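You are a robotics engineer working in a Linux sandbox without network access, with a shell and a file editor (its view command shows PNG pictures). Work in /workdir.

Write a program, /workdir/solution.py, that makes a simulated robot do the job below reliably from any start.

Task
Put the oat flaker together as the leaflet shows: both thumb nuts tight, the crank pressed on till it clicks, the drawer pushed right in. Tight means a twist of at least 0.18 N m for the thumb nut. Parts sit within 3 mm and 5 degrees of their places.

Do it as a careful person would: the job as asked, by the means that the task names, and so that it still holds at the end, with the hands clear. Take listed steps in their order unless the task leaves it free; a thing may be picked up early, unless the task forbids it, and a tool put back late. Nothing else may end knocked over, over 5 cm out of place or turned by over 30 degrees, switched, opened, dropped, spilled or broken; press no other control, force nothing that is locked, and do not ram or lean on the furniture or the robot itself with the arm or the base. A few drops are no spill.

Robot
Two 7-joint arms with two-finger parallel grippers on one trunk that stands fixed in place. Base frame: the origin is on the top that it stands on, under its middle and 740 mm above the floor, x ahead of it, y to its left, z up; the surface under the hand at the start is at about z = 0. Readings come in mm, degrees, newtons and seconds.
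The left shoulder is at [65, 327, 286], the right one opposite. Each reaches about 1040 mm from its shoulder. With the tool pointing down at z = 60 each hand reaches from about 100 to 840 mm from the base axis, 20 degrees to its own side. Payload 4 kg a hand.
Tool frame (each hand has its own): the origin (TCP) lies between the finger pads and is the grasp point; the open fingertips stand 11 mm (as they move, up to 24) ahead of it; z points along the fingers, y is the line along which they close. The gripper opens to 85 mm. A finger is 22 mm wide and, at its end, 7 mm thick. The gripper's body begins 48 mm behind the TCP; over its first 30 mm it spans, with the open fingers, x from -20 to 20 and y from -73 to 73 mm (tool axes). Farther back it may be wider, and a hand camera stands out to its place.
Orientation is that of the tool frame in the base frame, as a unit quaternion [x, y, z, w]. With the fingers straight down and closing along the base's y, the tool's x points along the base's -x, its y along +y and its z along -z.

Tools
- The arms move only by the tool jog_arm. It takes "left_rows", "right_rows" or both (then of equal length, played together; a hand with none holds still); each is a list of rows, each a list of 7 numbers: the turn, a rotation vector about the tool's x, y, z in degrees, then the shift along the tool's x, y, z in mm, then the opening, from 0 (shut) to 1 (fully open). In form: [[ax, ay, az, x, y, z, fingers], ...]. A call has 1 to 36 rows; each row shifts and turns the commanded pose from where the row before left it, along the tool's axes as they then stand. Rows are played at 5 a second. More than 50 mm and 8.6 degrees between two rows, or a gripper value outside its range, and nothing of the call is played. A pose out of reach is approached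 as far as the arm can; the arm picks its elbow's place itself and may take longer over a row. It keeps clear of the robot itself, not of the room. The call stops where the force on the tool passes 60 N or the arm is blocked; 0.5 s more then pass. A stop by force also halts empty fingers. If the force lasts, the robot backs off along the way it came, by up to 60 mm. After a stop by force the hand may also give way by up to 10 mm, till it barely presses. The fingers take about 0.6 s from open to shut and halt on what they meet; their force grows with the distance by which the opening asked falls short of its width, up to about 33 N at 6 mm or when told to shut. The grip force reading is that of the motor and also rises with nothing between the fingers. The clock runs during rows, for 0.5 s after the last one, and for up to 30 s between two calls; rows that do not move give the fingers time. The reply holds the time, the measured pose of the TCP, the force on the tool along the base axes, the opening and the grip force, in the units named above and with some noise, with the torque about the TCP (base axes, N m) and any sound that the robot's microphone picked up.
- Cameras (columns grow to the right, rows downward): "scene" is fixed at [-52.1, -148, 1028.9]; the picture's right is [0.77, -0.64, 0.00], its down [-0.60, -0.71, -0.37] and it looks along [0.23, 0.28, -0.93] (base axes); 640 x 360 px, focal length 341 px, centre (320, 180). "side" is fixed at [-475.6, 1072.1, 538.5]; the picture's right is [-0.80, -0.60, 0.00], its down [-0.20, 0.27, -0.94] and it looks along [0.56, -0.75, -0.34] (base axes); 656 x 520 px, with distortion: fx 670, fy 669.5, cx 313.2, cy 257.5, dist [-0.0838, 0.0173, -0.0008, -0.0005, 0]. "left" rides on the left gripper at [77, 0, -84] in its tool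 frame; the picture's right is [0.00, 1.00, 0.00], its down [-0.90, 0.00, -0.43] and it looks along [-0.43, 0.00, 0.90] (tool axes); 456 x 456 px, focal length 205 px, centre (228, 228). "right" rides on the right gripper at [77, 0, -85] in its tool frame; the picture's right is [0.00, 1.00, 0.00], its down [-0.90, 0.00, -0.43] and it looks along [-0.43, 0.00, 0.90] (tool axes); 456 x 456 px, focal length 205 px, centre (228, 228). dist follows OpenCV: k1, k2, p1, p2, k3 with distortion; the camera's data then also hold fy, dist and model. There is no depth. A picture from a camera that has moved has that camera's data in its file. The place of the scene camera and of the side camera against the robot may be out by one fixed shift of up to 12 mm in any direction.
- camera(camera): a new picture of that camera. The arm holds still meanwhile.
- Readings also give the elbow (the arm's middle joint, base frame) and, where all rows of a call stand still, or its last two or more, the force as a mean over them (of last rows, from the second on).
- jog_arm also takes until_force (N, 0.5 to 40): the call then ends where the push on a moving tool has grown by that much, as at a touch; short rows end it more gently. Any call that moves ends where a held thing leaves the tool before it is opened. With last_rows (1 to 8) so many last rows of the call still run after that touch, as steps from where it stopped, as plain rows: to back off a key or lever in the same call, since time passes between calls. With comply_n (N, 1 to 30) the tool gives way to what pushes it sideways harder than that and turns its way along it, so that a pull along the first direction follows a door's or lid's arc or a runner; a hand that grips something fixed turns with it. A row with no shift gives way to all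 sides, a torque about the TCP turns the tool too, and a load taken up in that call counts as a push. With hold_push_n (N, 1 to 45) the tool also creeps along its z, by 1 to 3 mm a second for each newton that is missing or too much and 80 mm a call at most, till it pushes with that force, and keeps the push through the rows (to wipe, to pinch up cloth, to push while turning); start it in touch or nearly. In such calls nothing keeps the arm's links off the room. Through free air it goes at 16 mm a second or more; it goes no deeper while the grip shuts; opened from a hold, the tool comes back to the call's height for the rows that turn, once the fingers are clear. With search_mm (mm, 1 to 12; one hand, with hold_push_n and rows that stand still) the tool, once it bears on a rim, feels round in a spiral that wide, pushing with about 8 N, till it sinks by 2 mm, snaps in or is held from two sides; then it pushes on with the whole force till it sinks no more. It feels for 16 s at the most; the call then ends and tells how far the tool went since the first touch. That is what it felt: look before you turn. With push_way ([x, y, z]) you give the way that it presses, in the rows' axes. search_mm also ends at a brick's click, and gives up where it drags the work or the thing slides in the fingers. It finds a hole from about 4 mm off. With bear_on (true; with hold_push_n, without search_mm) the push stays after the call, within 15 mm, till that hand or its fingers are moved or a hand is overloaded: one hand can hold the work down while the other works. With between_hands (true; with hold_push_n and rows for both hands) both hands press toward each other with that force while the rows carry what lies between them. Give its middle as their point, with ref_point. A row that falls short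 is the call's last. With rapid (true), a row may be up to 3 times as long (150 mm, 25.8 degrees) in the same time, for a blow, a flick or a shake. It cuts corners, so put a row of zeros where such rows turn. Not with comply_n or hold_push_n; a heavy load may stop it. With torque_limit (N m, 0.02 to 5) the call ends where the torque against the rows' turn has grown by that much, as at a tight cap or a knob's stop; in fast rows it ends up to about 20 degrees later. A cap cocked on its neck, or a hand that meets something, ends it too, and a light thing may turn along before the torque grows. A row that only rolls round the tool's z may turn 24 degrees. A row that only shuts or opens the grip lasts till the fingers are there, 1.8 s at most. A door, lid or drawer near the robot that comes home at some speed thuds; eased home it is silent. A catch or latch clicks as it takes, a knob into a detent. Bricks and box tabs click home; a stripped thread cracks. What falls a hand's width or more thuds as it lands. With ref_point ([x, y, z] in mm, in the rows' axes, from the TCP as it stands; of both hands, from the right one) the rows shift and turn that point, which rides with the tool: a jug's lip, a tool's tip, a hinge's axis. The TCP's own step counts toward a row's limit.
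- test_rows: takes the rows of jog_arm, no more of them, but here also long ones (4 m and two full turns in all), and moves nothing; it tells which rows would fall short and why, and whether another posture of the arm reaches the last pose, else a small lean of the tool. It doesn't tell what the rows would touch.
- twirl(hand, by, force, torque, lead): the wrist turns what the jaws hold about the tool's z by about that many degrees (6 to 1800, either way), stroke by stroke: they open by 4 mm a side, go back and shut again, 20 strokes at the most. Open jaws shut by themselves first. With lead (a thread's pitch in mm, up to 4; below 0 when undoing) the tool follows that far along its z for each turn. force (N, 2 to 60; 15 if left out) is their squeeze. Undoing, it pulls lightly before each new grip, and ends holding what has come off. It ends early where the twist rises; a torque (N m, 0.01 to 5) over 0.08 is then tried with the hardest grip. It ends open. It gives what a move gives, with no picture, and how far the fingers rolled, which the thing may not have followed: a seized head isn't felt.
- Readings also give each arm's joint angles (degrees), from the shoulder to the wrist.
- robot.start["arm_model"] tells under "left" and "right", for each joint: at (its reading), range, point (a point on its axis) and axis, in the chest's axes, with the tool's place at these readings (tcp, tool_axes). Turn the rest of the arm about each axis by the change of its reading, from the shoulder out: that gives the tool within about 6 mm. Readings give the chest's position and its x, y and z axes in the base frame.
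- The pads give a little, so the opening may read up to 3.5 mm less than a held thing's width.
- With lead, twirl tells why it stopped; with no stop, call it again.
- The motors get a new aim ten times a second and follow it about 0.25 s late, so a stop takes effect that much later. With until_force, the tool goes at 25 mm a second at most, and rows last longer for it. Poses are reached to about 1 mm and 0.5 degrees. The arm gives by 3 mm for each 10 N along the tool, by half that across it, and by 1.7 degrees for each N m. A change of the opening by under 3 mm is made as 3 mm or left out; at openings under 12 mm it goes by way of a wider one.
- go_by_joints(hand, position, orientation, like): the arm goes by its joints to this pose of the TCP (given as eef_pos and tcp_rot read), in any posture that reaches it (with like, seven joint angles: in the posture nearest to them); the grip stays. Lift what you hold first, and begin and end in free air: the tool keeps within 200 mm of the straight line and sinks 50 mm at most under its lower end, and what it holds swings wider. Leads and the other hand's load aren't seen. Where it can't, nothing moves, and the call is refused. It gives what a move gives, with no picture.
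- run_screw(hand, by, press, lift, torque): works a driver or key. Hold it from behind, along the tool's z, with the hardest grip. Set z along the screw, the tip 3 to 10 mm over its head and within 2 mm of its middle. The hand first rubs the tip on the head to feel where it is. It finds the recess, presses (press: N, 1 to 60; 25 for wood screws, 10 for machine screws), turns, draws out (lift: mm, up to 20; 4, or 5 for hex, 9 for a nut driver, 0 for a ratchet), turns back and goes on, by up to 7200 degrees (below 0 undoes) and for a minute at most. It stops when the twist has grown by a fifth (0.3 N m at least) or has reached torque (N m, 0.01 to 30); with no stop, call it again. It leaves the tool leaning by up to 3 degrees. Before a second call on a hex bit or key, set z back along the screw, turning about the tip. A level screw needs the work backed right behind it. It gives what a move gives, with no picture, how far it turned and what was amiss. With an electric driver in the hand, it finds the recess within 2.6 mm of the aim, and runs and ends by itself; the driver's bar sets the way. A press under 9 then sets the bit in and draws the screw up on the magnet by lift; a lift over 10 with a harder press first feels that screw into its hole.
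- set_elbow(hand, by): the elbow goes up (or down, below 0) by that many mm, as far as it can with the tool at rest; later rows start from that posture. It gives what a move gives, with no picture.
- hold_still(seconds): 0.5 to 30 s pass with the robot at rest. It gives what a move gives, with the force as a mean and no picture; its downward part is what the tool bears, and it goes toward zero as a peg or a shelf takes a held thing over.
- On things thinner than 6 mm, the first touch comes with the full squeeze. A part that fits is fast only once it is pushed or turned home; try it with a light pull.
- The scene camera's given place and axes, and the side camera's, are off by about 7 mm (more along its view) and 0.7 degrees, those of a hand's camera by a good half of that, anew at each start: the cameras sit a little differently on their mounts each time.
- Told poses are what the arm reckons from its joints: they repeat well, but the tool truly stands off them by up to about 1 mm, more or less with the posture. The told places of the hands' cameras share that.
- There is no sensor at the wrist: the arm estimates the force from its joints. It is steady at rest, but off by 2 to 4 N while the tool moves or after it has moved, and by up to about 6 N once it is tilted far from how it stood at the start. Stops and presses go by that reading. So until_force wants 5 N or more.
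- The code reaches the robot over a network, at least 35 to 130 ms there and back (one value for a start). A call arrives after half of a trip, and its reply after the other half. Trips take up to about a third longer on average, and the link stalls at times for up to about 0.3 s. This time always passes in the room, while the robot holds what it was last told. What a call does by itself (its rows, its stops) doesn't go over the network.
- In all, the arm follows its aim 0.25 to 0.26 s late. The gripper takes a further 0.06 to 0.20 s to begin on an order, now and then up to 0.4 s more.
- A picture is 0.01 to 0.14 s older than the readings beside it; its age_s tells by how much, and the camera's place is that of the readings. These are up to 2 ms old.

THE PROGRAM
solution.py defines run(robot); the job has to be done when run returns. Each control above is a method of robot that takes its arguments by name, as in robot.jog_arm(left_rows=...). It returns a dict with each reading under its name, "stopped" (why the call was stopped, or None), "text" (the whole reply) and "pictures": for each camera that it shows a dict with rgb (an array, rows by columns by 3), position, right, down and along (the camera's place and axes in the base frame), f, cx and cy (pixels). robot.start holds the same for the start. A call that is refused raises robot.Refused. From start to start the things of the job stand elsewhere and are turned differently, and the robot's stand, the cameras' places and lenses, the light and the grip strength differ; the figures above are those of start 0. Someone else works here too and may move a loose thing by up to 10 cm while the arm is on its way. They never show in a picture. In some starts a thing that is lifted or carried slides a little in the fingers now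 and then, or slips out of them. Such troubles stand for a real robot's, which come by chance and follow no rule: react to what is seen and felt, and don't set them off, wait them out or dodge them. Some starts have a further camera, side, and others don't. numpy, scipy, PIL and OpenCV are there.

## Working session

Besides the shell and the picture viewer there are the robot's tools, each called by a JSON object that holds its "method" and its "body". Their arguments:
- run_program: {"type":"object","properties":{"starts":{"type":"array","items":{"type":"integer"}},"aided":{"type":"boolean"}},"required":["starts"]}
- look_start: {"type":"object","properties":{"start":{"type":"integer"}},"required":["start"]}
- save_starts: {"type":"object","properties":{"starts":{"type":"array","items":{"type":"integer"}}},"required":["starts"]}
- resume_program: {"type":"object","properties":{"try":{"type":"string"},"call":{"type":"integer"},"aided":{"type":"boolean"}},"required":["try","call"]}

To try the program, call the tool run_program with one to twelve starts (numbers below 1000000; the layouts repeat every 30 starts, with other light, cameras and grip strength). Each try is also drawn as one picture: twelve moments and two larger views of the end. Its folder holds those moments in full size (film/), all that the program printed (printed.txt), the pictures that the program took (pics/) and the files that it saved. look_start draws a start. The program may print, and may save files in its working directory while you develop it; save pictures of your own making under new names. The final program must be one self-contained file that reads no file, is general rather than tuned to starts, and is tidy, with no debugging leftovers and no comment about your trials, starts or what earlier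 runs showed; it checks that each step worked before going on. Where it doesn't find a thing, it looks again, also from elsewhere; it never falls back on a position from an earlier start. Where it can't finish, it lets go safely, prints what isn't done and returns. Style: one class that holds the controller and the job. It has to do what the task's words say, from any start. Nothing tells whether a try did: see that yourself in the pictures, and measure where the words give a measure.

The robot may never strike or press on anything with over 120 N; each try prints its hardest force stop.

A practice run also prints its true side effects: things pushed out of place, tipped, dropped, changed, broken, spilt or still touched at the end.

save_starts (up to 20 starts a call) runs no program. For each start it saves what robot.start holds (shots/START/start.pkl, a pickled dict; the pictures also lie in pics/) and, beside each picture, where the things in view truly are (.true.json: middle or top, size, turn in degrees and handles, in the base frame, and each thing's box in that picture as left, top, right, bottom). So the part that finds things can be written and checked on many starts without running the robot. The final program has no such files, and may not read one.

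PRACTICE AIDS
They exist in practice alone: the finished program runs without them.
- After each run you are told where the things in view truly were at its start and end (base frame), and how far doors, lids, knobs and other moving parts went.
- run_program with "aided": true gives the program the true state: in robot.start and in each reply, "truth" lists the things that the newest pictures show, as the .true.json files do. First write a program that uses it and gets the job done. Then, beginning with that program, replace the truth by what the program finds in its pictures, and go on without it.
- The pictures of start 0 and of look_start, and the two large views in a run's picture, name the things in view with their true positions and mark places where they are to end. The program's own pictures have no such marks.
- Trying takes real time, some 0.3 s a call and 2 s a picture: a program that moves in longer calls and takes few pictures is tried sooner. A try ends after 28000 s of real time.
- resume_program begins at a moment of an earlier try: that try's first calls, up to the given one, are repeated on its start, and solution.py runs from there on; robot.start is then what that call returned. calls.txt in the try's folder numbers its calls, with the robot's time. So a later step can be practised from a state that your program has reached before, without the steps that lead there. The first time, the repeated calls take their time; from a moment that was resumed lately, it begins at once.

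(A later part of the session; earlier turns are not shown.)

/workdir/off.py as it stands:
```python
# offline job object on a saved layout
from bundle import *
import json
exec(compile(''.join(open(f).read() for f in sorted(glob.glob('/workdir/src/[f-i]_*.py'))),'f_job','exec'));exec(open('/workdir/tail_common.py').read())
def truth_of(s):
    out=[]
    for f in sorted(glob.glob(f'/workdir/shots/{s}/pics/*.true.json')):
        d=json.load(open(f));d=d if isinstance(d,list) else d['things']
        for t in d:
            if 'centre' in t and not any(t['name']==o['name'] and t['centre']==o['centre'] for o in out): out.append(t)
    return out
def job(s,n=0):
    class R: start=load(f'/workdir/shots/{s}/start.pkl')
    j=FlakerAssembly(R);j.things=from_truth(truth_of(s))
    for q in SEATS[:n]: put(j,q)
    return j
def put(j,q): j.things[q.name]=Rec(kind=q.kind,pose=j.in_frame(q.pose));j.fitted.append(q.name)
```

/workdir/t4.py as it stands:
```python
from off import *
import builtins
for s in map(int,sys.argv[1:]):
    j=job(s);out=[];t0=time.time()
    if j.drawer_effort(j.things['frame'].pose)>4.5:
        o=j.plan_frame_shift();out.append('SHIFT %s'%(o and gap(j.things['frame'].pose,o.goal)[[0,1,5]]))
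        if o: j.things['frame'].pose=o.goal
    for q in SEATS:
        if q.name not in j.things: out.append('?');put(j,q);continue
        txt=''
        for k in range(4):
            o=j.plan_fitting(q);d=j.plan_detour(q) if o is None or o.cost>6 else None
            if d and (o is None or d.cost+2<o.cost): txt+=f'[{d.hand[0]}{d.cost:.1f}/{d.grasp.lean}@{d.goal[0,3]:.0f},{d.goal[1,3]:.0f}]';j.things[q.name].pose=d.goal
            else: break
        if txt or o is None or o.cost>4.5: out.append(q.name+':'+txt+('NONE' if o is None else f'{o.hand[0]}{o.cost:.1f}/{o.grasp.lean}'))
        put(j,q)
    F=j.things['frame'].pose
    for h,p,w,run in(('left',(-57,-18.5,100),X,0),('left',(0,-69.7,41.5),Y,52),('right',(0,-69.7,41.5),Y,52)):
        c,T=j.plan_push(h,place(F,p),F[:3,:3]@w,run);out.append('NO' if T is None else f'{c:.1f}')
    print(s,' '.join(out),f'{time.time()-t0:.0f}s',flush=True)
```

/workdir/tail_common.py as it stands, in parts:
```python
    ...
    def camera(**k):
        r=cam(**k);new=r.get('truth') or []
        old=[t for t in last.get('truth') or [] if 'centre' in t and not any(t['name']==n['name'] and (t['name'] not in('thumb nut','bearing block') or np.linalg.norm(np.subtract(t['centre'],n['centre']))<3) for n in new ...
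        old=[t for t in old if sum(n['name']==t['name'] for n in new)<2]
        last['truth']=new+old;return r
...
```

View /workdir/runs/044_start237/film.png

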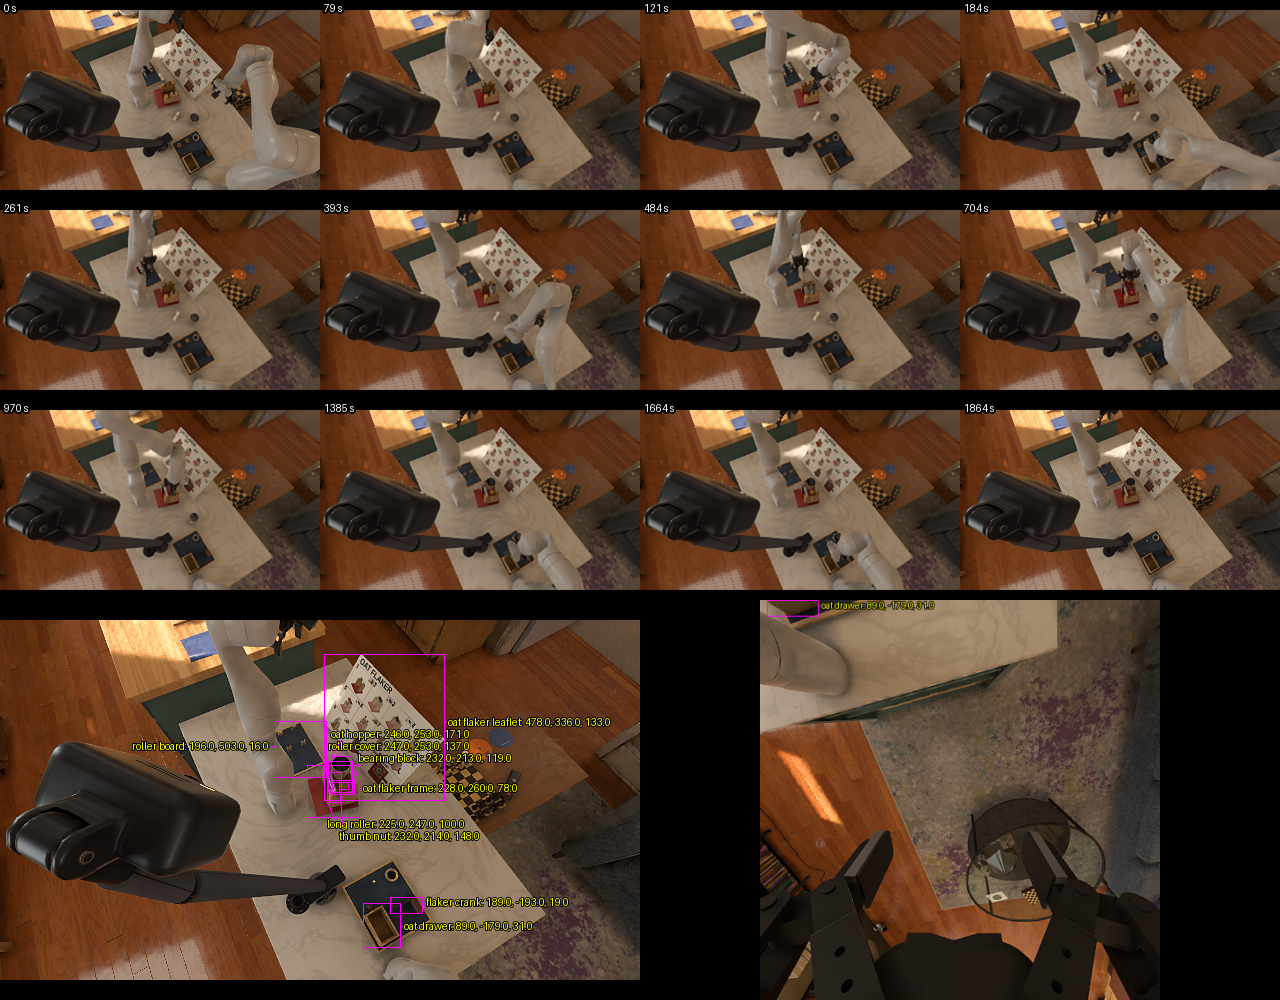

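View /workdir/runs/044_start239/film.png

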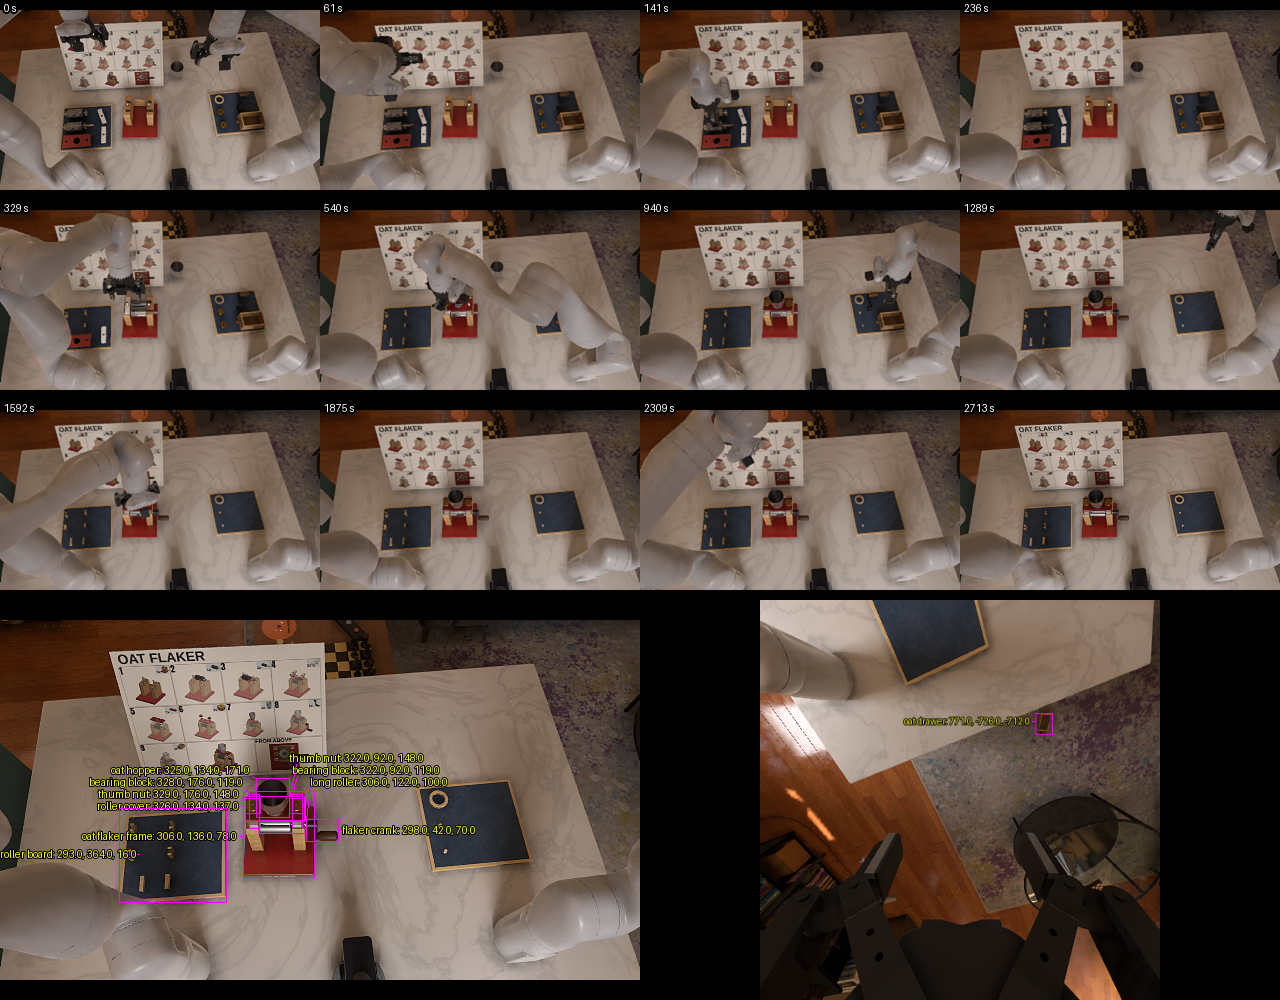

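```bash
cd /workdir && (timeout 550 python t4.py 27 29; wc -l runs/044_start23[79]/calls.txt; head -c 1500 runs/044_start239/calls.txt; grep -n -i "left the tool\|slip" runs/044_start239/calls.txt | cut -c1-400)
```

```text
27 SHIFT [ 30. -30.  27.] drawer:[l2.3/10@405,-49]r0.2/0 0.8 5.7 1.9 9s
29 drawer:r4.7/-30 0.6 2.3 0.7 5s
  621 runs/044_start237/calls.txt
 1269 runs/044_start239/calls.txt
 1890 total
1 0.2 s test_rows
2 4.0 s jog_arm
3 4.1 s test_rows
4 6.4 s jog_arm
5 6.5 s camera
6 22.9 s go_by_joints
7 23.0 s test_rows
8 24.2 s jog_arm
9 24.3 s camera
10 25.1 s jog_arm
11 37.1 s go_by_joints
12 37.2 s test_rows
13 38.4 s jog_arm
14 38.5 s camera
15 38.6 s test_rows
16 41.2 s jog_arm
17 41.3 s camera
18 41.4 s test_rows
19 44.6 s jog_arm
20 44.6 s camera
21 44.8 s test_rows
22 48.1 s jog_arm
23 48.2 s camera
24 48.3 s test_rows
25 53.1 s jog_arm
26 60.8 s go_by_joints
27 60.9 s test_rows
28 61.7 s jog_arm
29 61.8 s camera
30 76.9 s go_by_joints
31 77.0 s test_rows
32 78.2 s jog_arm
33 78.3 s camera
34 79.1 s jog_arm
35 91.1 s go_by_joints
36 91.2 s test_rows
37 92.3 s jog_arm
38 92.4 s camera
39 92.5 s test_rows
40 95.3 s jog_arm
41 95.3 s camera
42 95.5 s test_rows
43 98.8 s jog_arm
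44 98.8 s camera
45 98.9 s test_rows
46 102.5 s jog_arm
47 102.5 s camera
48 109.4 s test_rows
49 112.2 s jog_arm
50 112.3 s camera
51 112.4 s test_rows
52 115.4 s jog_arm
53 115.5 s camera
54 115.6 s test_rows
55 118.6 s jog_arm
56 118.7 s camera
57 118.8 s test_rows
58 120.6 s jog_arm
59 120.7 s camera
60 120.8 s test_rows
61 122.8 s jog_arm
62 122.9 s camera
63 123.0 s test_rows
64 125.6 s jog_arm
65 127.2 s jog_arm
66 131.9 s go_by_joints
67 132.0 s test_rows
68 134.0 s jog_arm
69 134.1 s camera
70 135.0 s test_rows
71 137.6 s jog_arm
72 137.7 s camera
73 137.8 s test_rows
74 140.6 s jog_arm
75 140.7 s camera
76 140.8 s test_rows
77 143.6 s jog_arm
78 143.6 s camera
79 143.8 s test_rows
```

```bash
cd /workdir && awk '$2>1000 && $2<1260' runs/044_start239/calls.txt | tr '\n' ';' ; echo; ls runs/044_start239/pics | wc -l; ls runs/044_start239/pics | head -5; echo; awk '$2>150 && $2<470' runs/044_start237/calls.txt | tr '\n' ';'
```

```text
372 1003.1 s jog_arm;373 1004.5 s jog_arm;374 1006.0 s jog_arm;375 1007.2 s jog_arm;376 1008.4 s jog_arm;377 1009.6 s jog_arm;378 1010.8 s jog_arm;379 1012.0 s jog_arm;380 1013.2 s jog_arm;381 1014.4 s jog_arm;382 1015.6 s jog_arm;383 1016.8 s jog_arm;384 1018.0 s jog_arm;385 1019.8 s jog_arm;386 1021.4 s jog_arm;387 1023.3 s jog_arm;388 1030.0 s go_by_joints;389 1030.1 s test_rows;390 1030.8 s jog_arm;391 1031.0 s test_rows;392 1034.9 s jog_arm;393 1036.7 s jog_arm;394 1036.7 s camera;395 1036.9 s test_rows;396 1039.9 s jog_arm;397 1040.0 s camera;398 1040.2 s test_rows;399 1043.0 s jog_arm;400 1043.0 s camera;401 1043.2 s test_rows;402 1046.0 s jog_arm;403 1046.0 s camera;404 1046.9 s test_rows;405 1047.7 s jog_arm;406 1047.7 s camera;407 1047.8 s test_rows;408 1050.7 s jog_arm;409 1050.7 s camera;410 1050.9 s test_rows;411 1053.7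 s jog_arm;412 1053.8 s camera;413 1053.9 s test_rows;414 1056.9 s jog_arm;415 1057.0 s camera;416 1057.9 s test_rows;417 1063.8 s jog_arm;418 1069.3 s go_by_joints;419 1069.4 s test_rows;420 1070.2 s jog_arm;421 1072.0 s jog_arm;422 1072.1 s test_rows;423 1075.9 s jog_arm;424 1076.0 s camera;425 1078.2 s jog_arm;426 1078.2 s camera;427 1079.5 s jog_arm;428 1082.5 s jog_arm;429 1084.1 s jog_arm;430 1085.3 s jog_arm;431 1085.5 s test_rows;432 1092.0 s jog_arm;433 1094.1 s hold_still;434 1097.0 s jog_arm;435 1099.0 s jog_arm;436 1104.7 s go_by_joints;437 1104.8 s test_rows;438 1105.6 s jog_arm;439 1105.7 s test_rows;440 1110.3 s jog_arm;441 1110.4 s camera;442 1110.5 s test_rows;443 1113.3 s jog_arm;444 1114.5 s jog_arm;445 1119.5 s go_by_joints;446 1119.6 s test_rows;447 1121.5 s jog_arm;448 1121.6 s camera;449 1121.7 s test_rows;450 1124.5 s jog_arm;451 1124.6 s camera;452 1124.7 s test_rows;453 1127.7 s jog_arm;454 1127.8 s camera;455 1138.0 s test_rows;456 1143.0 s jog_arm;457 1149.0 s go_by_joints;458 1149.1 s test_rows;459 1149.9 s jog_arm;460 1150.0 s test_rows;461 1153.2 s jog_arm;462 1154.8 s jog_arm;463 1156.6 s jog_arm;464 1156.7 s camera;465 1156.8 s test_rows;466 1159.2 s jog_arm;467 1159.9 s jog_arm;468 1164.3 s go_by_joints;469 1164.4 s test_rows;470 1165.5 s jog_arm;471 1165.7 s camera;472 1165.8 s test_rows;473 1169.2 s jog_arm;474 1169.2 s camera;475 1169.4 s test_rows;476 1172.0 s jog_arm;477 1172.8 s jog_arm;478 1178.5 s go_by_joints;479 1178.6 s test_rows;480 1179.8 s jog_arm;481 1179.9 s camera;482 1180.0 s test_rows;483 1183.0 s jog_arm;484 1183.1 s camera;485 1183.2 s test_rows;486 1186.8 s jog_arm;487 1186.9 s camera;488 1187.0 s test_rows;489 1192.0 s jog_arm;490 1192.2 s test_rows;491 1196.1 s jog_arm;492 1196.2 s camera;493 1196.3 s test_rows;494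 1198.7 s jog_arm;495 1199.5 s jog_arm;496 1203.4 s go_by_joints;497 1203.5 s test_rows;498 1204.7 s jog_arm;499 1204.8 s camera;500 1205.0 s test_rows;501 1208.4 s jog_arm;502 1208.5 s camera;503 1208.6 s test_rows;504 1211.1 s jog_arm;505 1211.9 s jog_arm;506 1217.6 s go_by_joints;507 1217.7 s test_rows;508 1218.9 s jog_arm;509 1219.0 s camera;510 1219.1 s test_rows;511 1222.2 s jog_arm;512 1222.3 s camera;513 1222.4 s test_rows;514 1226.2 s jog_arm;515 1226.3 s camera;516 1239.7 s test_rows;517 1241.9 s jog_arm;518 1242.0 s camera;519 1242.1 s test_rows;520 1245.1 s jog_arm;521 1245.2 s camera;522 1245.3 s test_rows;523 1248.2 s jog_arm;524 1248.2 s camera;525 1248.4 s test_rows;526 1251.2 s jog_arm;527 1251.3 s camera;
660
000_left.json
000_left.png
000_right.json
000_right.png
000_scene.json

73 151.5 s jog_arm;74 151.6 s camera;75 151.8 s test_rows;76 154.8 s jog_arm;77 155.0 s camera;78 155.1 s test_rows;79 160.2 s jog_arm;80 160.3 s test_rows;81 168.2 s jog_arm;82 168.3 s camera;83 168.5 s test_rows;84 173.7 s jog_arm;85 173.8 s camera;86 174.0 s test_rows;87 175.8 s jog_arm;88 176.0 s camera;89 176.1 s test_rows;90 178.8 s jog_arm;91 178.9 s camera;92 179.6 s test_rows;93 183.8 s jog_arm;94 185.7 s jog_arm;95 192.3 s go_by_joints;96 192.5 s test_rows;97 194.9 s jog_arm;98 195.1 s camera;99 195.2 s test_rows;100 198.1 s jog_arm;101 198.2 s camera;102 198.3 s test_rows;103 201.2 s jog_arm;104 201.3 s camera;105 201.5 s test_rows;106 204.6 s jog_arm;107 204.7 s camera;108 234.8 s test_rows;109 240.7 s jog_arm;110 247.1 s go_by_joints;111 247.2 s test_rows;112 248.1 s jog_arm;113 248.3 s test_rows;114 252.9 s jog_arm;115 253.1 s camera;116 255.3 s jog_arm;117 255.4 s camera;118 256.8 s jog_arm;119 259.6 s jog_arm;120 261.3 s jog_arm;121 262.5 s jog_arm;122 262.8 s test_rows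;123 267.2 s jog_arm;124 267.4 s camera;125 268.6 s jog_arm;126 268.7 s camera;127 269.8 s jog_arm;128 270.6 s jog_arm;129 274.5 s jog_arm;130 276.0 s jog_arm;131 277.6 s jog_arm;132 279.2 s jog_arm;133 279.4 s camera;134 309.5 s test_rows;135 313.0 s jog_arm;136 313.1 s camera;137 315.4 s jog_arm;138 315.5 s camera;139 316.9 s jog_arm;140 319.7 s jog_arm;141 321.3 s jog_arm;142 322.6 s jog_arm;143 323.0 s test_rows;144 330.8 s jog_arm;145 331.6 s jog_arm;146 331.8 s camera;147 333.2 s jog_arm;148 335.4 s jog_arm;149 336.9 s jog_arm;150 338.5 s jog_arm;151 339.6 s test_rows;152 347.2 s jog_arm;153 347.4 s test_rows;154 353.4 s jog_arm;155 353.6 s camera;156 355.8 s jog_arm;157 355.9 s camera;158 357.3 s jog_arm;159 360.1 s jog_arm;160 361.8 s jog_arm;161 363.0 s jog_arm;162 363.3 s test_rows;163 368.5 s jog_arm;164 368.7 s camera;165 369.9 s jog_arm;166 370.1 s camera;167 371.1 s jog_arm;168 371.3 s camera;169 372.3 s jog_arm;170 372.4 s camera;171 373.7 s jog_arm;172 373.8 s camera;173 375.3 s jog_arm;174 376.1 s jog_arm;175 377.5 s jog_arm;176 378.5 s jog_arm;177 378.6 s camera;178 379.9 s jog_arm;179 380.0 s camera;180 381.5 s jog_arm;181 383.7 s hold_still;182 384.0 s test_rows;183 389.2 s jog_arm;184 391.3 s hold_still;185 391.6 s test_rows;186 392.6 s jog_arm;187 394.8 s hold_still;188 395.0 s test_rows;189 395.9 s jog_arm;190 398.0 s hold_still;191 398.3 s test_rows;192 399.1 s jog_arm;193 399.2 s camera;194 400.6 s jog_arm;195 402.7 s jog_arm;196 404.3 s jog_arm;197 405.9 s jog_arm;198 409.1 s jog_arm;199 409.3 s test_rows;200 412.1 s jog_arm;201 413.8 s jog_arm;202 413.9 s camera;203 414.1 s test_rows;204 417.0 s jog_arm;205 417.1 s camera;206 417.3 s test_rows;207 420.1 s jog_arm;208 420.3 s camera;209 420.5 s test_rows;210 423.5 s jog_arm;211 423.7 s camera;212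 427.8 s test_rows;213 435.6 s jog_arm;214 436.5 s jog_arm;215 436.6 s camera;216 438.8 s jog_arm;217 439.0 s camera;218 440.3 s jog_arm;219 443.2 s jog_arm;220 444.8 s jog_arm;221 446.0 s jog_arm;222 446.3 s test_rows;223 451.7 s jog_arm;224 451.9 s camera;225 453.3 s jog_arm;226 453.4 s camera;227 454.6 s jog_arm;228 454.7 s camera;229 455.8 s jog_arm;230 456.6 s jog_arm;231 458.7 s jog_arm;232 460.1 s jog_arm;233 461.8 s jog_arm;234 463.6 s jog_arm;235 463.7 s camera;236 464.2 s test_rows;
```

```bash
cd /workdir && cat src/a_geo.py; cat tail_dev.py tail_common.py build.sh
```

```text
"""Puts the oat flaker together: rollers, bearing blocks, cover, nuts, hopper, crank, drawer.

Lengths are in mm and angles in degrees.  A pose is a 4 x 4 matrix in the base frame.
"""
import itertools
from types import SimpleNamespace as Rec

import cv2
import numpy as np
from numpy.linalg import inv
from scipy.spatial import ConvexHull
from scipy.spatial.transform import Rotation

X, Y, Z = np.eye(3)


# ---------------------------------------------------------------- poses

def unit(v):
    return v / (np.linalg.norm(v, axis=-1, keepdims=True) + 1e-12)


def turn(axis, angle):
    return cv2.Rodrigues(np.radians(angle) * np.asarray(axis, float))[0]


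def pose(p=(0, 0, 0), R=None):
    T = np.eye(4)
    T[:3, 3] = p
    if R is not None:
        T[:3, :3] = R
    return T


def spin(axis, angle):
    return pose(R=turn(axis, angle))


def place(T, points):
    return np.asarray(points, float) @ T[:3, :3].T + T[:3, 3]


def shifted(T, by):
    return pose(T[:3, 3] + by, T[:3, :3])


def rotvec(R):
    return Rotation.from_matrix(R).as_rotvec(degrees=True)


def gap(A, B):
    """Shift and turn (base axes) that take pose A to pose B."""
    return np.r_[B[:3, 3] - A[:3, 3], rotvec(B[:3, :3] @ A[:3, :3].T)]


def nudged(T, step):
    return pose(T[:3, 3] + step[:3], turn(step[3:6], 1) @ T[:3, :3])


def apart(A, B):
    step = gap(A, B)
    return np.linalg.norm(step[:3]), np.linalg.norm(step[3:])


def between(A, B, step, twist):
    """Poses on the straight way from A to B, at most so many mm and degrees apart."""
    move = gap(A, B)
    count = int(max(np.linalg.norm(move[:3]) / step, np.linalg.norm(move[3:]) / twist)) + 1
    return [nudged(A, move * (i + 1) / count) for i in range(count)]


def sweep(A, B, swing):
    """Poses from A to B, both included, turning about the upright the way round nearest to swing."""
    whole = B[:3, :3] @ A[:3, :3].T
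    yaw = np.degrees(np.arctan2(whole[1, 0] - whole[0, 1], whole[0, 0] + whole[1, 1]))
    yaw += 360 * round((swing - yaw) / 360)
    move = gap(A, pose(B[:3, 3], turn(Z, -yaw) @ B[:3, :3]))
    count = int(max(np.linalg.norm(move[:3]) / 24, (abs(yaw) + np.linalg.norm(move[3:])) / 8)) + 1
    return [nudged(nudged(A, move * t), np.r_[0, 0, 0, 0, 0, yaw * t]) for t in np.linspace(0, 1, count + 1)]


def raised(T, height):
    return shifted(T, (height - T[2, 3]) * Z)


def level_distance(a, b):
    return np.linalg.norm(np.subtract(a[:2], b[:2]))


def heading(v):
    return np.degrees(np.arctan2(v[1], v[0]))


def angle_between(a, b):
    return np.degrees(np.arccos(np.clip(unit(a) @ unit(b), -1, 1)))


# ---------------------------------------------------------------- shapes

def box(xs, ys, zs):
    return np.array(list(itertools.product(xs, ys, zs)), float)


def prism(xs, outline_yz):
    return np.array([(x, y, z) for x in xs for y, z in outline_yz], float)


def circle(centre, axis, radius, count):
    """Points and tangents of a circle."""
    a = unit(np.cross(axis, (0.0, 1.0, 0.001)))
    b = np.cross(axis, a)
    t = np.linspace(0, 2 * np.pi, count, endpoint=False)[:, None]
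    return centre + radius * (np.cos(t) * a + np.sin(t) * b), np.cos(t) * b - np.sin(t) * a


def faces(corners):
    planes = ConvexHull(corners).equations
    return planes[np.sort(np.unique(planes.round(2) + 0.0, axis=0, return_index=True)[1])]


def convex_set(solids):
    planes = [faces(s) for s in solids]
    return Rec(planes=np.vstack(planes).astype(np.float32),
               first=np.cumsum([0] + [len(p) for p in planes[:-1]]))


def clearance(body, points):
    """About how far each point lies outside a set of convex solids; below 0 is inside."""
    side = points.astype(np.float32) @ body.planes[:, :3].T + body.planes[:, 3]
    return np.maximum.reduceat(side, body.first, axis=-1).min(-1)


def hidden(body, points, eye, shrink=0.05):
    """Which points a set of convex solids hides from the eye."""
    normals, offsets = body.planes[:, :3].T, body.planes[:, 3] + np.float32(shrink)
    near = points.astype(np.float32) @ normals + offsets
    fall = near - (eye.astype(np.float32) @ normals + offsets)
    t = near / np.where(abs(fall) < 1e-6, np.float32(1e-6), fall)
    enter = np.maximum.reduceat(np.where(fall > -1e-6, t, 0), body.first, axis=1)
    leave = np.minimum.reduceat(np.where(fall > -1e-6, 1, t), body.first, axis=1)
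    return (np.maximum(enter, 0) < np.minimum(leave, 1)).any(1)


def shape(solids=(), turned=(), holes=(), unseen=(), step=2.5):
    """A part made of convex solids and turned bodies (origin, axis, [(along, radius), ...]).

    holes are rims (centre, axis, radius); unseen solids hide things but give no edges.
    """
    points, tangents, cones = [], [], []
    for corners in solids:
        planes = faces(corners)
        on = abs(corners @ planes[:, :3].T + planes[:, 3]) < 0.02
        for i, j in itertools.combinations(range(len(corners)), 2):
            if (on[i] & on[j]).sum() >= 2:
                run = corners[j] - corners[i]
                count = int(np.linalg.norm(run) / step + 0.63) or 1
                points.append(corners[i] + (np.arange(count)[:, None] + 0.5) / count * run)
                tangents.append(np.tile(unit(run), (count, 1)))
    drums, bends = [], []
    rims = list(holes)
    for origin, axis, profile in turned:
        slopes = unit(np.diff([(profile[0][0], 0), *profile, (profile[-1][0], 0)], axis=0))
        for (s, r), before, after in zip(profile, slopes, slopes[1:]):
            centre = np.add(origin, s * axis)
            if before @ after < 0.62:
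                rims.append((centre, axis, r))
            else:
                p, t = circle(centre, axis, r, int(6.3 * r / step))
                bends.append((p, t, *(along * unit(p - centre) - out * axis for along, out in (before, after))))
        for (s0, r0), (s1, r1) in zip(profile, profile[1:]):
            if abs(s1 - s0) > 0.2:
                ends = np.add(origin, s0 * axis), np.add(origin, s1 * axis)
                cones.append((ends[0], ends[1], r0, r1))
                drums.append(np.vstack([circle(ends[0], axis, r0, 16)[0],
                                        circle(ends[1], axis, r1, 16)[0]]))
    body = convex_set([*solids, *drums, *unseen])
    if points:
        p, t = np.vstack(points), np.vstack(tangents)
        a = unit(np.cross(t, (0.31, 0.53, 0.79)))
        w = np.linspace(0, 2 * np.pi, 24, endpoint=False)[:, None, None]
        around = p + 0.3 * (np.cos(w) * a + np.sin(w) * np.cross(t, a))
        filled = (clearance(body, around) < 0).sum(0)
        crease = (abs(filled - 12) > 1) & (filled < 23)
        points, tangents = [p[crease]], [t[crease]]
    for centre, axis, radius in rims:
        p, t = circle(np.asarray(centre, float), axis, radius, max(14, int(6.3 * radius / step)))
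        points.append(p)
        tangents.append(t)
    points, corners = np.vstack(points), np.vstack([*solids, *drums, *unseen])
    middle = (corners.min(0) + corners.max(0)) / 2
    inner = np.vstack([middle + k * (points - middle) for k in (0.6, 0.9)])
    return Rec(body=body, points=points, tangents=np.vstack(tangents), cones=cones, bends=bends, step=step,
               corners=corners, middle=middle, inner=inner[clearance(body, inner) < 0])


def outline(form, eye):
    """The points and tangents of the edges and contours seen from the eye (part's frame)."""
    points, tangents = [form.points], [form.tangents]
    for p, t, one_side, other_side in form.bends:
        contour = ((eye - p) * one_side).sum(1) * ((eye - p) * other_side).sum(1) < 0
        points.append(p[contour])
        tangents.append(t[contour])
    for a, b, r0, r1 in form.cones:
        length = np.linalg.norm(b - a)
        axis = (b - a) / length
        along = (eye - a) @ axis
        out = eye - a - along * axis
        cosine = (r0 + (r1 - r0) * along / length) / (np.linalg.norm(out) + 1e-9)
        count = int(length / form.step + 0.13)
        if abs(cosine) < 0.97 and count:
            for side in (-1, 1):
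                way = cosine * unit(out) + side * np.sqrt(1 - cosine ** 2) * np.cross(axis, unit(out))
                run = b + r1 * way - a - r0 * way
                points.append(a + r0 * way + (np.arange(count)[:, None] + 0.5) / count * run)
                tangents.append(np.tile(unit(run), (count, 1)))
    points, tangents = np.vstack(points), np.vstack(tangents)
    seen = ~hidden(form.body, points, eye)
    return points[seen], tangents[seen]


def run(robot):
    import builtins,time
    j=FlakerAssembly(robot);instrument(j);pr=builtins.print;log=open('log.txt','w');t0=time.time()
    def p(*a,**k):
        s=' '.join(map(str,a));log.write(s+'\n');log.flush()
        if s[0].isupper() or s[:3].strip().isupper() and s[2:6].isupper(): pr(f"[{j.reading['clock']:.0f}s v{j.cnt[0]}]",s[:200])
    builtins.print=p
    try: j.run()
    finally: builtins.print=pr;print('real',round(time.time()-t0),'cpu',round(time.process_time()))


import pickle,traceback
np.set_printoptions(precision=2,suppress=True,linewidth=200)
KIND={'oat flaker frame':'frame','bearing block':'block','roller cover':'cover','oat hopper':'hopper','oat drawer':'drawer','thumb nut':'nut','flaker crank':'crank','oat flaker leaflet':'leaflet','hopper board':'board','roller board':'board'}
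def from_truth(truth):
    out={}
    for t in truth:
        n=t['name']
        if 'size' not in t: continue
        T=pose(t['centre'],turn(Z,t['yaw']))
        k=KIND.get(n,n)
        if k not in SHAPES: continue
        if k=='frame': T=T@pose((0,20,-78))
        if k=='short roller': T=T@spin(Z,-90)
        if k=='long roller': T=T@spin(Z,-90)@pose((-14.3,0,0))
        if k=='block': T=T@(spin(Y,180) if t['tilt']>170 else np.eye(4))@pose((0,0,2.7))
        if k=='cover': T=T@pose((0,0,-3))
        if k=='hopper': T=T@pose((0,0,-39))
        if k=='nut': T=T@pose((0,0,-8.7))
        if k=='drawer': T=T@pose((0,10,-23))
        if k=='crank': T=T@spin(Z,5)@pose((-34.5,-29,0))@spin(X,90)
        if k in('leaflet','board'): T[2,3]=0
        name=n if k=='board' else k
        if k in('block','nut'): name=('left ' if 'left '+k not in out else 'right ')+k
        out[name]=Rec(kind=k,pose=T)
    return out
CENTRE={'frame':(0,-20,78),'long roller':(14.5,0,0),'block':(0,0,-3),'cover':(0,0,3),'hopper':(0,0,39),'nut':(0,0,8.7),'drawer':(0,-10,23),'crank':(33,0,-30)}
def instrument(j,dump=True):
    robot=j.robot;cam=robot.camera;last={}
    def camera(**k):
        r=cam(**k);new=r.get('truth') or []
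        old=[t for t in last.get('truth') or [] if 'centre' in t and not any(t['name']==n['name'] and (t['name'] not in('thumb nut','bearing block') or np.linalg.norm(np.subtract(t['centre'],n['centre']))<3) for n in new if 'centre' in n)]
        old=[t for t in old if sum(n['name']==t['name'] for n in new)<2]
        last['truth']=new+old;return r
    robot.camera=camera
    snap=j.snap;cnt=[0]
    def s2(hand,**k):
        v=snap(hand,**k);cnt[0]+=1
        if dump: pickle.dump(dict(view=vars(v)|dict(image=v.image.astype(np.uint8)),things={n:vars(t) for n,t in j.things.items()},hand=hand,held=j.arms[hand].held and vars(j.arms[hand].held),truth=last['truth'],clock=j.reading['clock'],fitted=list(j.fitted),mounts={h:a.mount for h,a in j.arms.items()},opening={h:a.opening for h,a in j.arms.items()}),open(f'v{cnt[0]:03d}.pkl','wb'))
        return v
    j.snap=s2
    def error(k,T):
        c=place(T,CENTRE.get(k,(0,0,0)))
        ts=[t for t in last.get('truth') or [] if KIND.get(t['name'],t['name'])==k and 'centre' in t]
        if not ts: return f'[v{cnt[0]}]'
        t=min(ts,key=lambda t:np.linalg.norm(c-t['centre']))
        return f"[v{cnt[0]}] err {(c-t['centre']).round(1)} tilt {angle_between(T[:3,0 if k in ROLLERS+('crank',) else 2],Z):.1f}/{t['tilt']}"
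    def probe():
        s2('right');F=inv(j.things['frame'].pose)
        print('PROBE',[(place(F,t['centre']).round(1).tolist(),t['tilt']) for t in last['truth'] if t['name']=='flaker crank'])
    j.probe=probe
    j.error=error;j.last=last;j.cnt=cnt
def restore(robot):
    import base64
    d=pickle.loads(base64.b64decode(STATE));j=FlakerAssembly(robot);j.things={n:Rec(**t) for n,t in d['things'].items()};j.fitted=d['fitted']
    for h,a in j.arms.items(): a.mount=d['mounts'][h];a.opening=d.get('opening',{}).get(h,j.width(h))
    if d['held']: j.arms[d['hand']].held=Rec(**d['held']);j.arms[d['hand']].opening=0
    instrument(j);j.last['truth']=robot.start.get('truth');return j
#!/bin/bash
# ./build.sh final | ./build.sh <tail files>
cd /workdir
if [ "$1" = final ]; then cat src/[a-i]_*.py tail_final.py | grep -v '# DEV$' > solution.py
else cat src/[a-i]_*.py tail_common.py $1 > solution.py; fi
python -m py_compile solution.py
```

```bash
cd /workdir && ls runs/044_start239/pics | grep png | tr '\n' ' ' | cut -c1-3000; cat runs/044_start239/pics/426_right.json 2>/dev/null; cat mont.py
```

```text
000_left.png 000_right.png 000_scene.png 000_side.png 006_right.png 011_right.png 017_right.png 020_right.png 024_right.png 027_right.png 035_left.png 040_left.png 046_left.png 049_left.png 053_left.png 056_left.png 060_left.png 064_left.png 067_left.png 070_left.png 074_left.png 082_left.png 085_left.png 089_left.png 092_left.png 095_left.png 1002_right.png 1007_left.png 1011_left.png 1016_left.png 1019_left.png 101_right.png 1022_left.png 1025_left.png 1028_left.png 1031_left.png 1034_left.png 1041_left.png 1047_right.png 1051_right.png 1054_right.png 1057_right.png 105_right.png 1060_right.png 1063_right.png 1068_left.png 1071_left.png 1074_left.png 1077_left.png 1080_left.png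 1083_left.png 1086_left.png 1089_left.png 108_right.png 1092_left.png 1095_left.png 1101_right.png 1104_right.png 1107_right.png 1110_right.png 1113_right.png 1116_right.png 111_right.png 1122_left.png 1125_left.png 1128_left.png 1131_left.png 1134_left.png 1137_left.png 1140_left.png 1143_left.png 1146_left.png 1149_left.png 114_right.png 1157_right.png 1161_right.png 1166_right.png 1169_right.png 1172_right.png 1175_right.png 1180_left.png 1185_left.png 118_right.png 1190_left.png 1193_left.png 1196_left.png 1199_left.png 1202_left.png 1205_left.png 1208_left.png 1215_left.png 1221_right.png 1224_right.png 1227_right.png 1230_right.png 1233_right.png 1236_right.png 1241_left.png 1244_left.png 1247_left.png 124_right.png 1250_left.png 1253_left.png 1256_left.png 1260_left.png 1263_left.png 1266_left.png 1269_left.png 1275_right.png 1278_right.png 127_right.png 1281_right.png 1284_right.png 1287_right.png 1290_right.png 1295_left.png 1298_left.png 1301_left.png 1304_left.png 1307_left.png 130_right.png 1310_left.png 1313_left.png 1316_left.png 1319_left.png 1322_left.png 133_right.png 142_left.png 144_left.png 152_left.png 154_left.png 156_left.png 158_left.png 166_left.png 169_left.png 171_left.png 179_left.png 181_left.png 189_left.png 192_left.png 194_left.png 202_left.png 204_left.png 212_left.png 215_left.png 217_left.png 224_left.png 226_left.png 234_left.png 237_left.png 239_left.png 247_left.png 249_left.png 256_left.png 262_right.png 264_right.png 272_right.png 274_right.png 282_right.png 285_right.png 302_right.png 305_right.png 307_right.png 314_right.png 316_right.png 323_right.png 327_right.png 343_right.png 346_right.png 349_right.png 356_right.png 358_right.png 365_right.png 368_right.png 370_right.png 377_right.png 381_right.png 384_right.png 391_right.png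 395_right.png 397_right.png 404_right.png 407_right.png 435_left.png 438_left.png 442_left.png 445_left.png 448_left.png 451_left.png 454_left.png 457_left.png 466_right.png 468_right.png 484_left.png 491_left.png 494_left.png 497_left.png 507_right.png 515_right.png 518_right.png 525_right.png 528_right.png 531_right.png 536_left.png 543_left.png 546_left.png 553_left.png 557_left.png 560_left.png 563_left.png 566_left.png 569_left.png 572_left.png 578_right.png 581_right.png 584_right.png 587_right.pn
import sys,cv2,numpy as np
def mont(files,out,cols=3,scale=1.0,label=True):
    ims=[]
    for f in files:
        im=cv2.imread(f) if isinstance(f,str) else f
        if scale!=1: im=cv2.resize(im,None,fx=scale,fy=scale,interpolation=cv2.INTER_CUBIC if scale>1 else cv2.INTER_AREA)
        if label and isinstance(f,str): cv2.putText(im,f[-32:],(3,12),0,0.4,(0,255,0),1)
        ims.append(im)
    H=max(i.shape[0] for i in ims);W=max(i.shape[1] for i in ims)
    rows=(len(ims)+cols-1)//cols
    M=np.zeros((H*rows,W*cols,3),np.uint8)
    for k,i in enumerate(ims):
        M[(k//cols)*H:(k//cols)*H+i.shape[0],(k%cols)*W:(k%cols)*W+i.shape[1]]=i
    cv2.imwrite(out,M)
if __name__=='__main__':
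    mont(sys.argv[4:],sys.argv[1],int(sys.argv[2]),float(sys.argv[3]))
```

```bash
cd /workdir && P=runs/044_start239/pics; python mont.py tmp/m.png 4 0.8 $P/466_right.png $P/468_right.png $P/484_left.png $P/491_left.png $P/494_left.png $P/497_left.png $P/507_right.png $P/515_right.png; for n in 466_right 468_right 484_left 491_left 494_left 497_left; do cat $P/$n.json | tr -d '\n ' | cut -c1-300; echo; done
```

```text
{"position":[253.7,-196.2,181.1],"right":[0.9998,0.021,0.0016],"down":[0.0106,-0.5663,0.8241],"along":[0.0182,-0.8239,-0.5664],"f":205.3,"cx":228.0,"cy":228.0,"age_s":0.022}

{"position":[254.3,-196.3,142.4],"right":[0.9998,0.0198,0.0022],"down":[0.0094,-0.5681,0.8229],"along":[0.0176,-0.8227,-0.5682],"f":205.3,"cx":228.0,"cy":228.0,"age_s":0.015}

{"position":[125.6,116.2,330.5],"right":[-0.2667,0.9638,0.0042],"down":[0.837,0.2295,0.4967],"along":[0.4777,0.136,-0.868],"f":205.3,"cx":228.0,"cy":228.0,"age_s":0.041}

{"position":[235.1,45.8,330.9],"right":[-0.9847,-0.1747,0.002],"down":[-0.1502,0.8521,0.5013],"along":[-0.0893,0.4933,-0.8653],"f":205.3,"cx":228.0,"cy":228.0,"age_s":0.019}

{"position":[315.6,151.2,330.6],"right":[0.0899,-0.9959,0.0004],"down":[-0.8608,-0.0775,0.503],"along":[-0.5009,-0.0456,-0.8643],"f":205.3,"cx":228.0,"cy":228.0,"age_s":0.042}

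{"position":[209.9,239.8,330.3],"right":[0.9963,0.086,0.0021],"down":[0.0733,-0.8617,0.502],"along":[0.045,-0.5,-0.8648],"f":205.3,"cx":228.0,"cy":228.0,"age_s":0.046}
```

View /workdir/tmp/m.png

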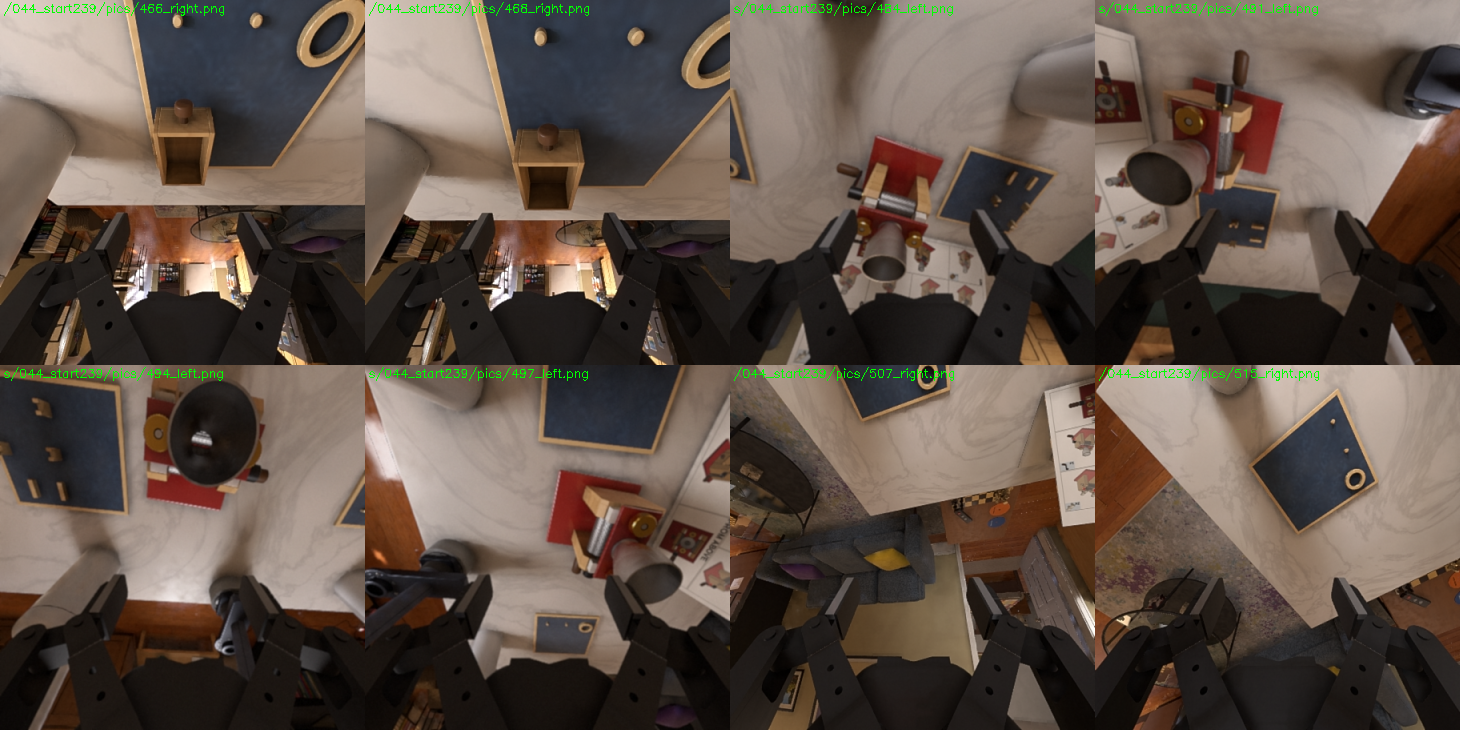

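```bash
cd /workdir && cat > solution.py <<'EOF'
def run(robot):
    print(robot.start["text"])
    print([t for t in robot.start.get("truth") or [] if "drawer" in t["name"]])
    for i in range(2):
        r = robot.camera(camera="scene")
        print([t for t in r.get("truth") or [] if "drawer" in t["name"]])
    robot.camera(camera="right")
EOF
```

```text
(no output)
```

{"method": "resume_program", "body": {"try": "044_start239", "call": 432, "aided": true}}

```text
start 239: the program ran to its end; ended at 1092 s after 3 calls; force stops 0; side effects: flaker drawer is still touched; picture: runs/045_start239/film.png
truly, at the start (base frame, mm): oat flaker frame middle [304.0, 133.0, 78.0], turned -95.0 degrees; short roller middle [353.0, 408.0, 28.0], turned 0.0 degrees; long roller middle [293.0, 395.0, 28.0], turned 0.0 degrees; bearing block middle [246.0, 286.0, 23.0], turned -90.0 degrees; bearing block middle [328.0, 295.0, 23.0], turned 110.0 degrees; roller cover middle [232.0, 399.0, 21.0], turned -90.0 degrees; oat hopper middle [520.0, -47.0, 39.0], turned 177.0 degrees; oat drawer middle [257.0, -329.0, 31.0], turned -179.0 degrees; thumb nut middle [250.0, -219.0, 17.0], turned -89.0 degrees; thumb nut middle [310.0, -218.0, 17.0], turned -89.0 degrees; flaker crank middle [358.0, -330.0, 19.0], turned -95.0 degrees; oat flaker leaflet middle [568.0, 225.0, 133.0], turned -91.0 degrees; roller board middle [293.0, 364.0, 16.0], turned -90.0 degrees; hopper board middle [311.0, -293.0, 9.0], turned -89.0 degrees
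truly, at the end (base frame, mm): oat flaker frame middle [306.0, 136.0, 78.0], turned -94.0 degrees; short roller middle [344.0, 133.0, 100.0], turned -5.0 degrees; long roller middle [306.0, 122.0, 100.0], turned 176.0 degrees; bearing block middle [322.0, 92.0, 119.0], turned -94.0 degrees; bearing block middle [328.0, 176.0, 119.0], turned 86.0 degrees; roller cover middle [326.0, 134.0, 137.0], turned -95.0 degrees; oat hopper middle [325.0, 134.0, 171.0], turned -126.0 degrees; oat drawer middle [191.0, 115.0, 31.0], turned -95.0 degrees; thumb nut middle [322.0, 92.0, 148.0], turned -139.0 degrees; thumb nut middle [329.0, 176.0, 148.0], turned -112.0 degrees; flaker crank middle [298.0, 42.0, 70.0], turned -4.0 degrees; roller board middle [293.0, 364.0, 16.0], turned -90.0 degrees; oat flaker leaflet middle [568.0, 225.0, 133.0], turned -91.0 degrees
clock: 1092.0
left_eef_pos: [279.8, 579.8, 400.3]
left_tcp_rot: [0.82, -0.572, -0.001, -0.002]
left_force: [-0.5, 0.3, 1.0]
left_ft_torque: [-0.03, -0.1, 0.11]
left_grip_width: 85.2
left_grasp_force: 0.1
left_joint angles: [-43.5, 2.3, 5.5, 87.1, -0.1, 90.5, 118.9]
left_elbow: [69.1, 345.9, 706.0]
right_eef_pos: [183.3, 144.8, 72.9]
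right_tcp_rot: [0.036, 0.965, -0.01, 0.259]
right_force: [-0.7, 0.5, 1.1]
right_ft_torque: [0.05, -0.11, -0.13]
right_grip_width: 34.3
right_grasp_force: 3.1
right_joint angles: [66.2, 54.9, -46.9, 96.4, 69.7, 76.0, 32.7]
right_elbow: [204.1, -20.1, 532.0]
right joints allow a turn about the tool's z of: [240.0, -140.0]
chest position: [-0.1, -0.1, 285.8]
chest axes: [[1.0, 0.0, 0.0], [0.0, 1.0, 0.0], [0.0, 0.0, 1.0]]
stopped in row 28 (right hand): the held thing left the tool; the commanded pose is now the measured one
[{'name': 'oat drawer', 'centre': [193.0, 129.0, 31.0], 'size': [62.0, 115.0, 46.0], 'yaw': -89.0, 'tilt': 13, 'foot_top_z': [-4.0, 66.0]}]
[{'name': 'oat drawer', 'centre': [192.0, 121.0, 31.0], 'size': [62.0, 115.0, 46.0], 'yaw': -93.0, 'tilt': 12, 'foot_top_z': [-4.0, 65.0]}]
[{'name': 'oat drawer', 'centre': [191.0, 121.0, 30.0], 'size': [62.0, 115.0, 46.0], 'yaw': -94.0, 'tilt': 12, 'foot_top_z': [-4.0, 65.0]}]
```

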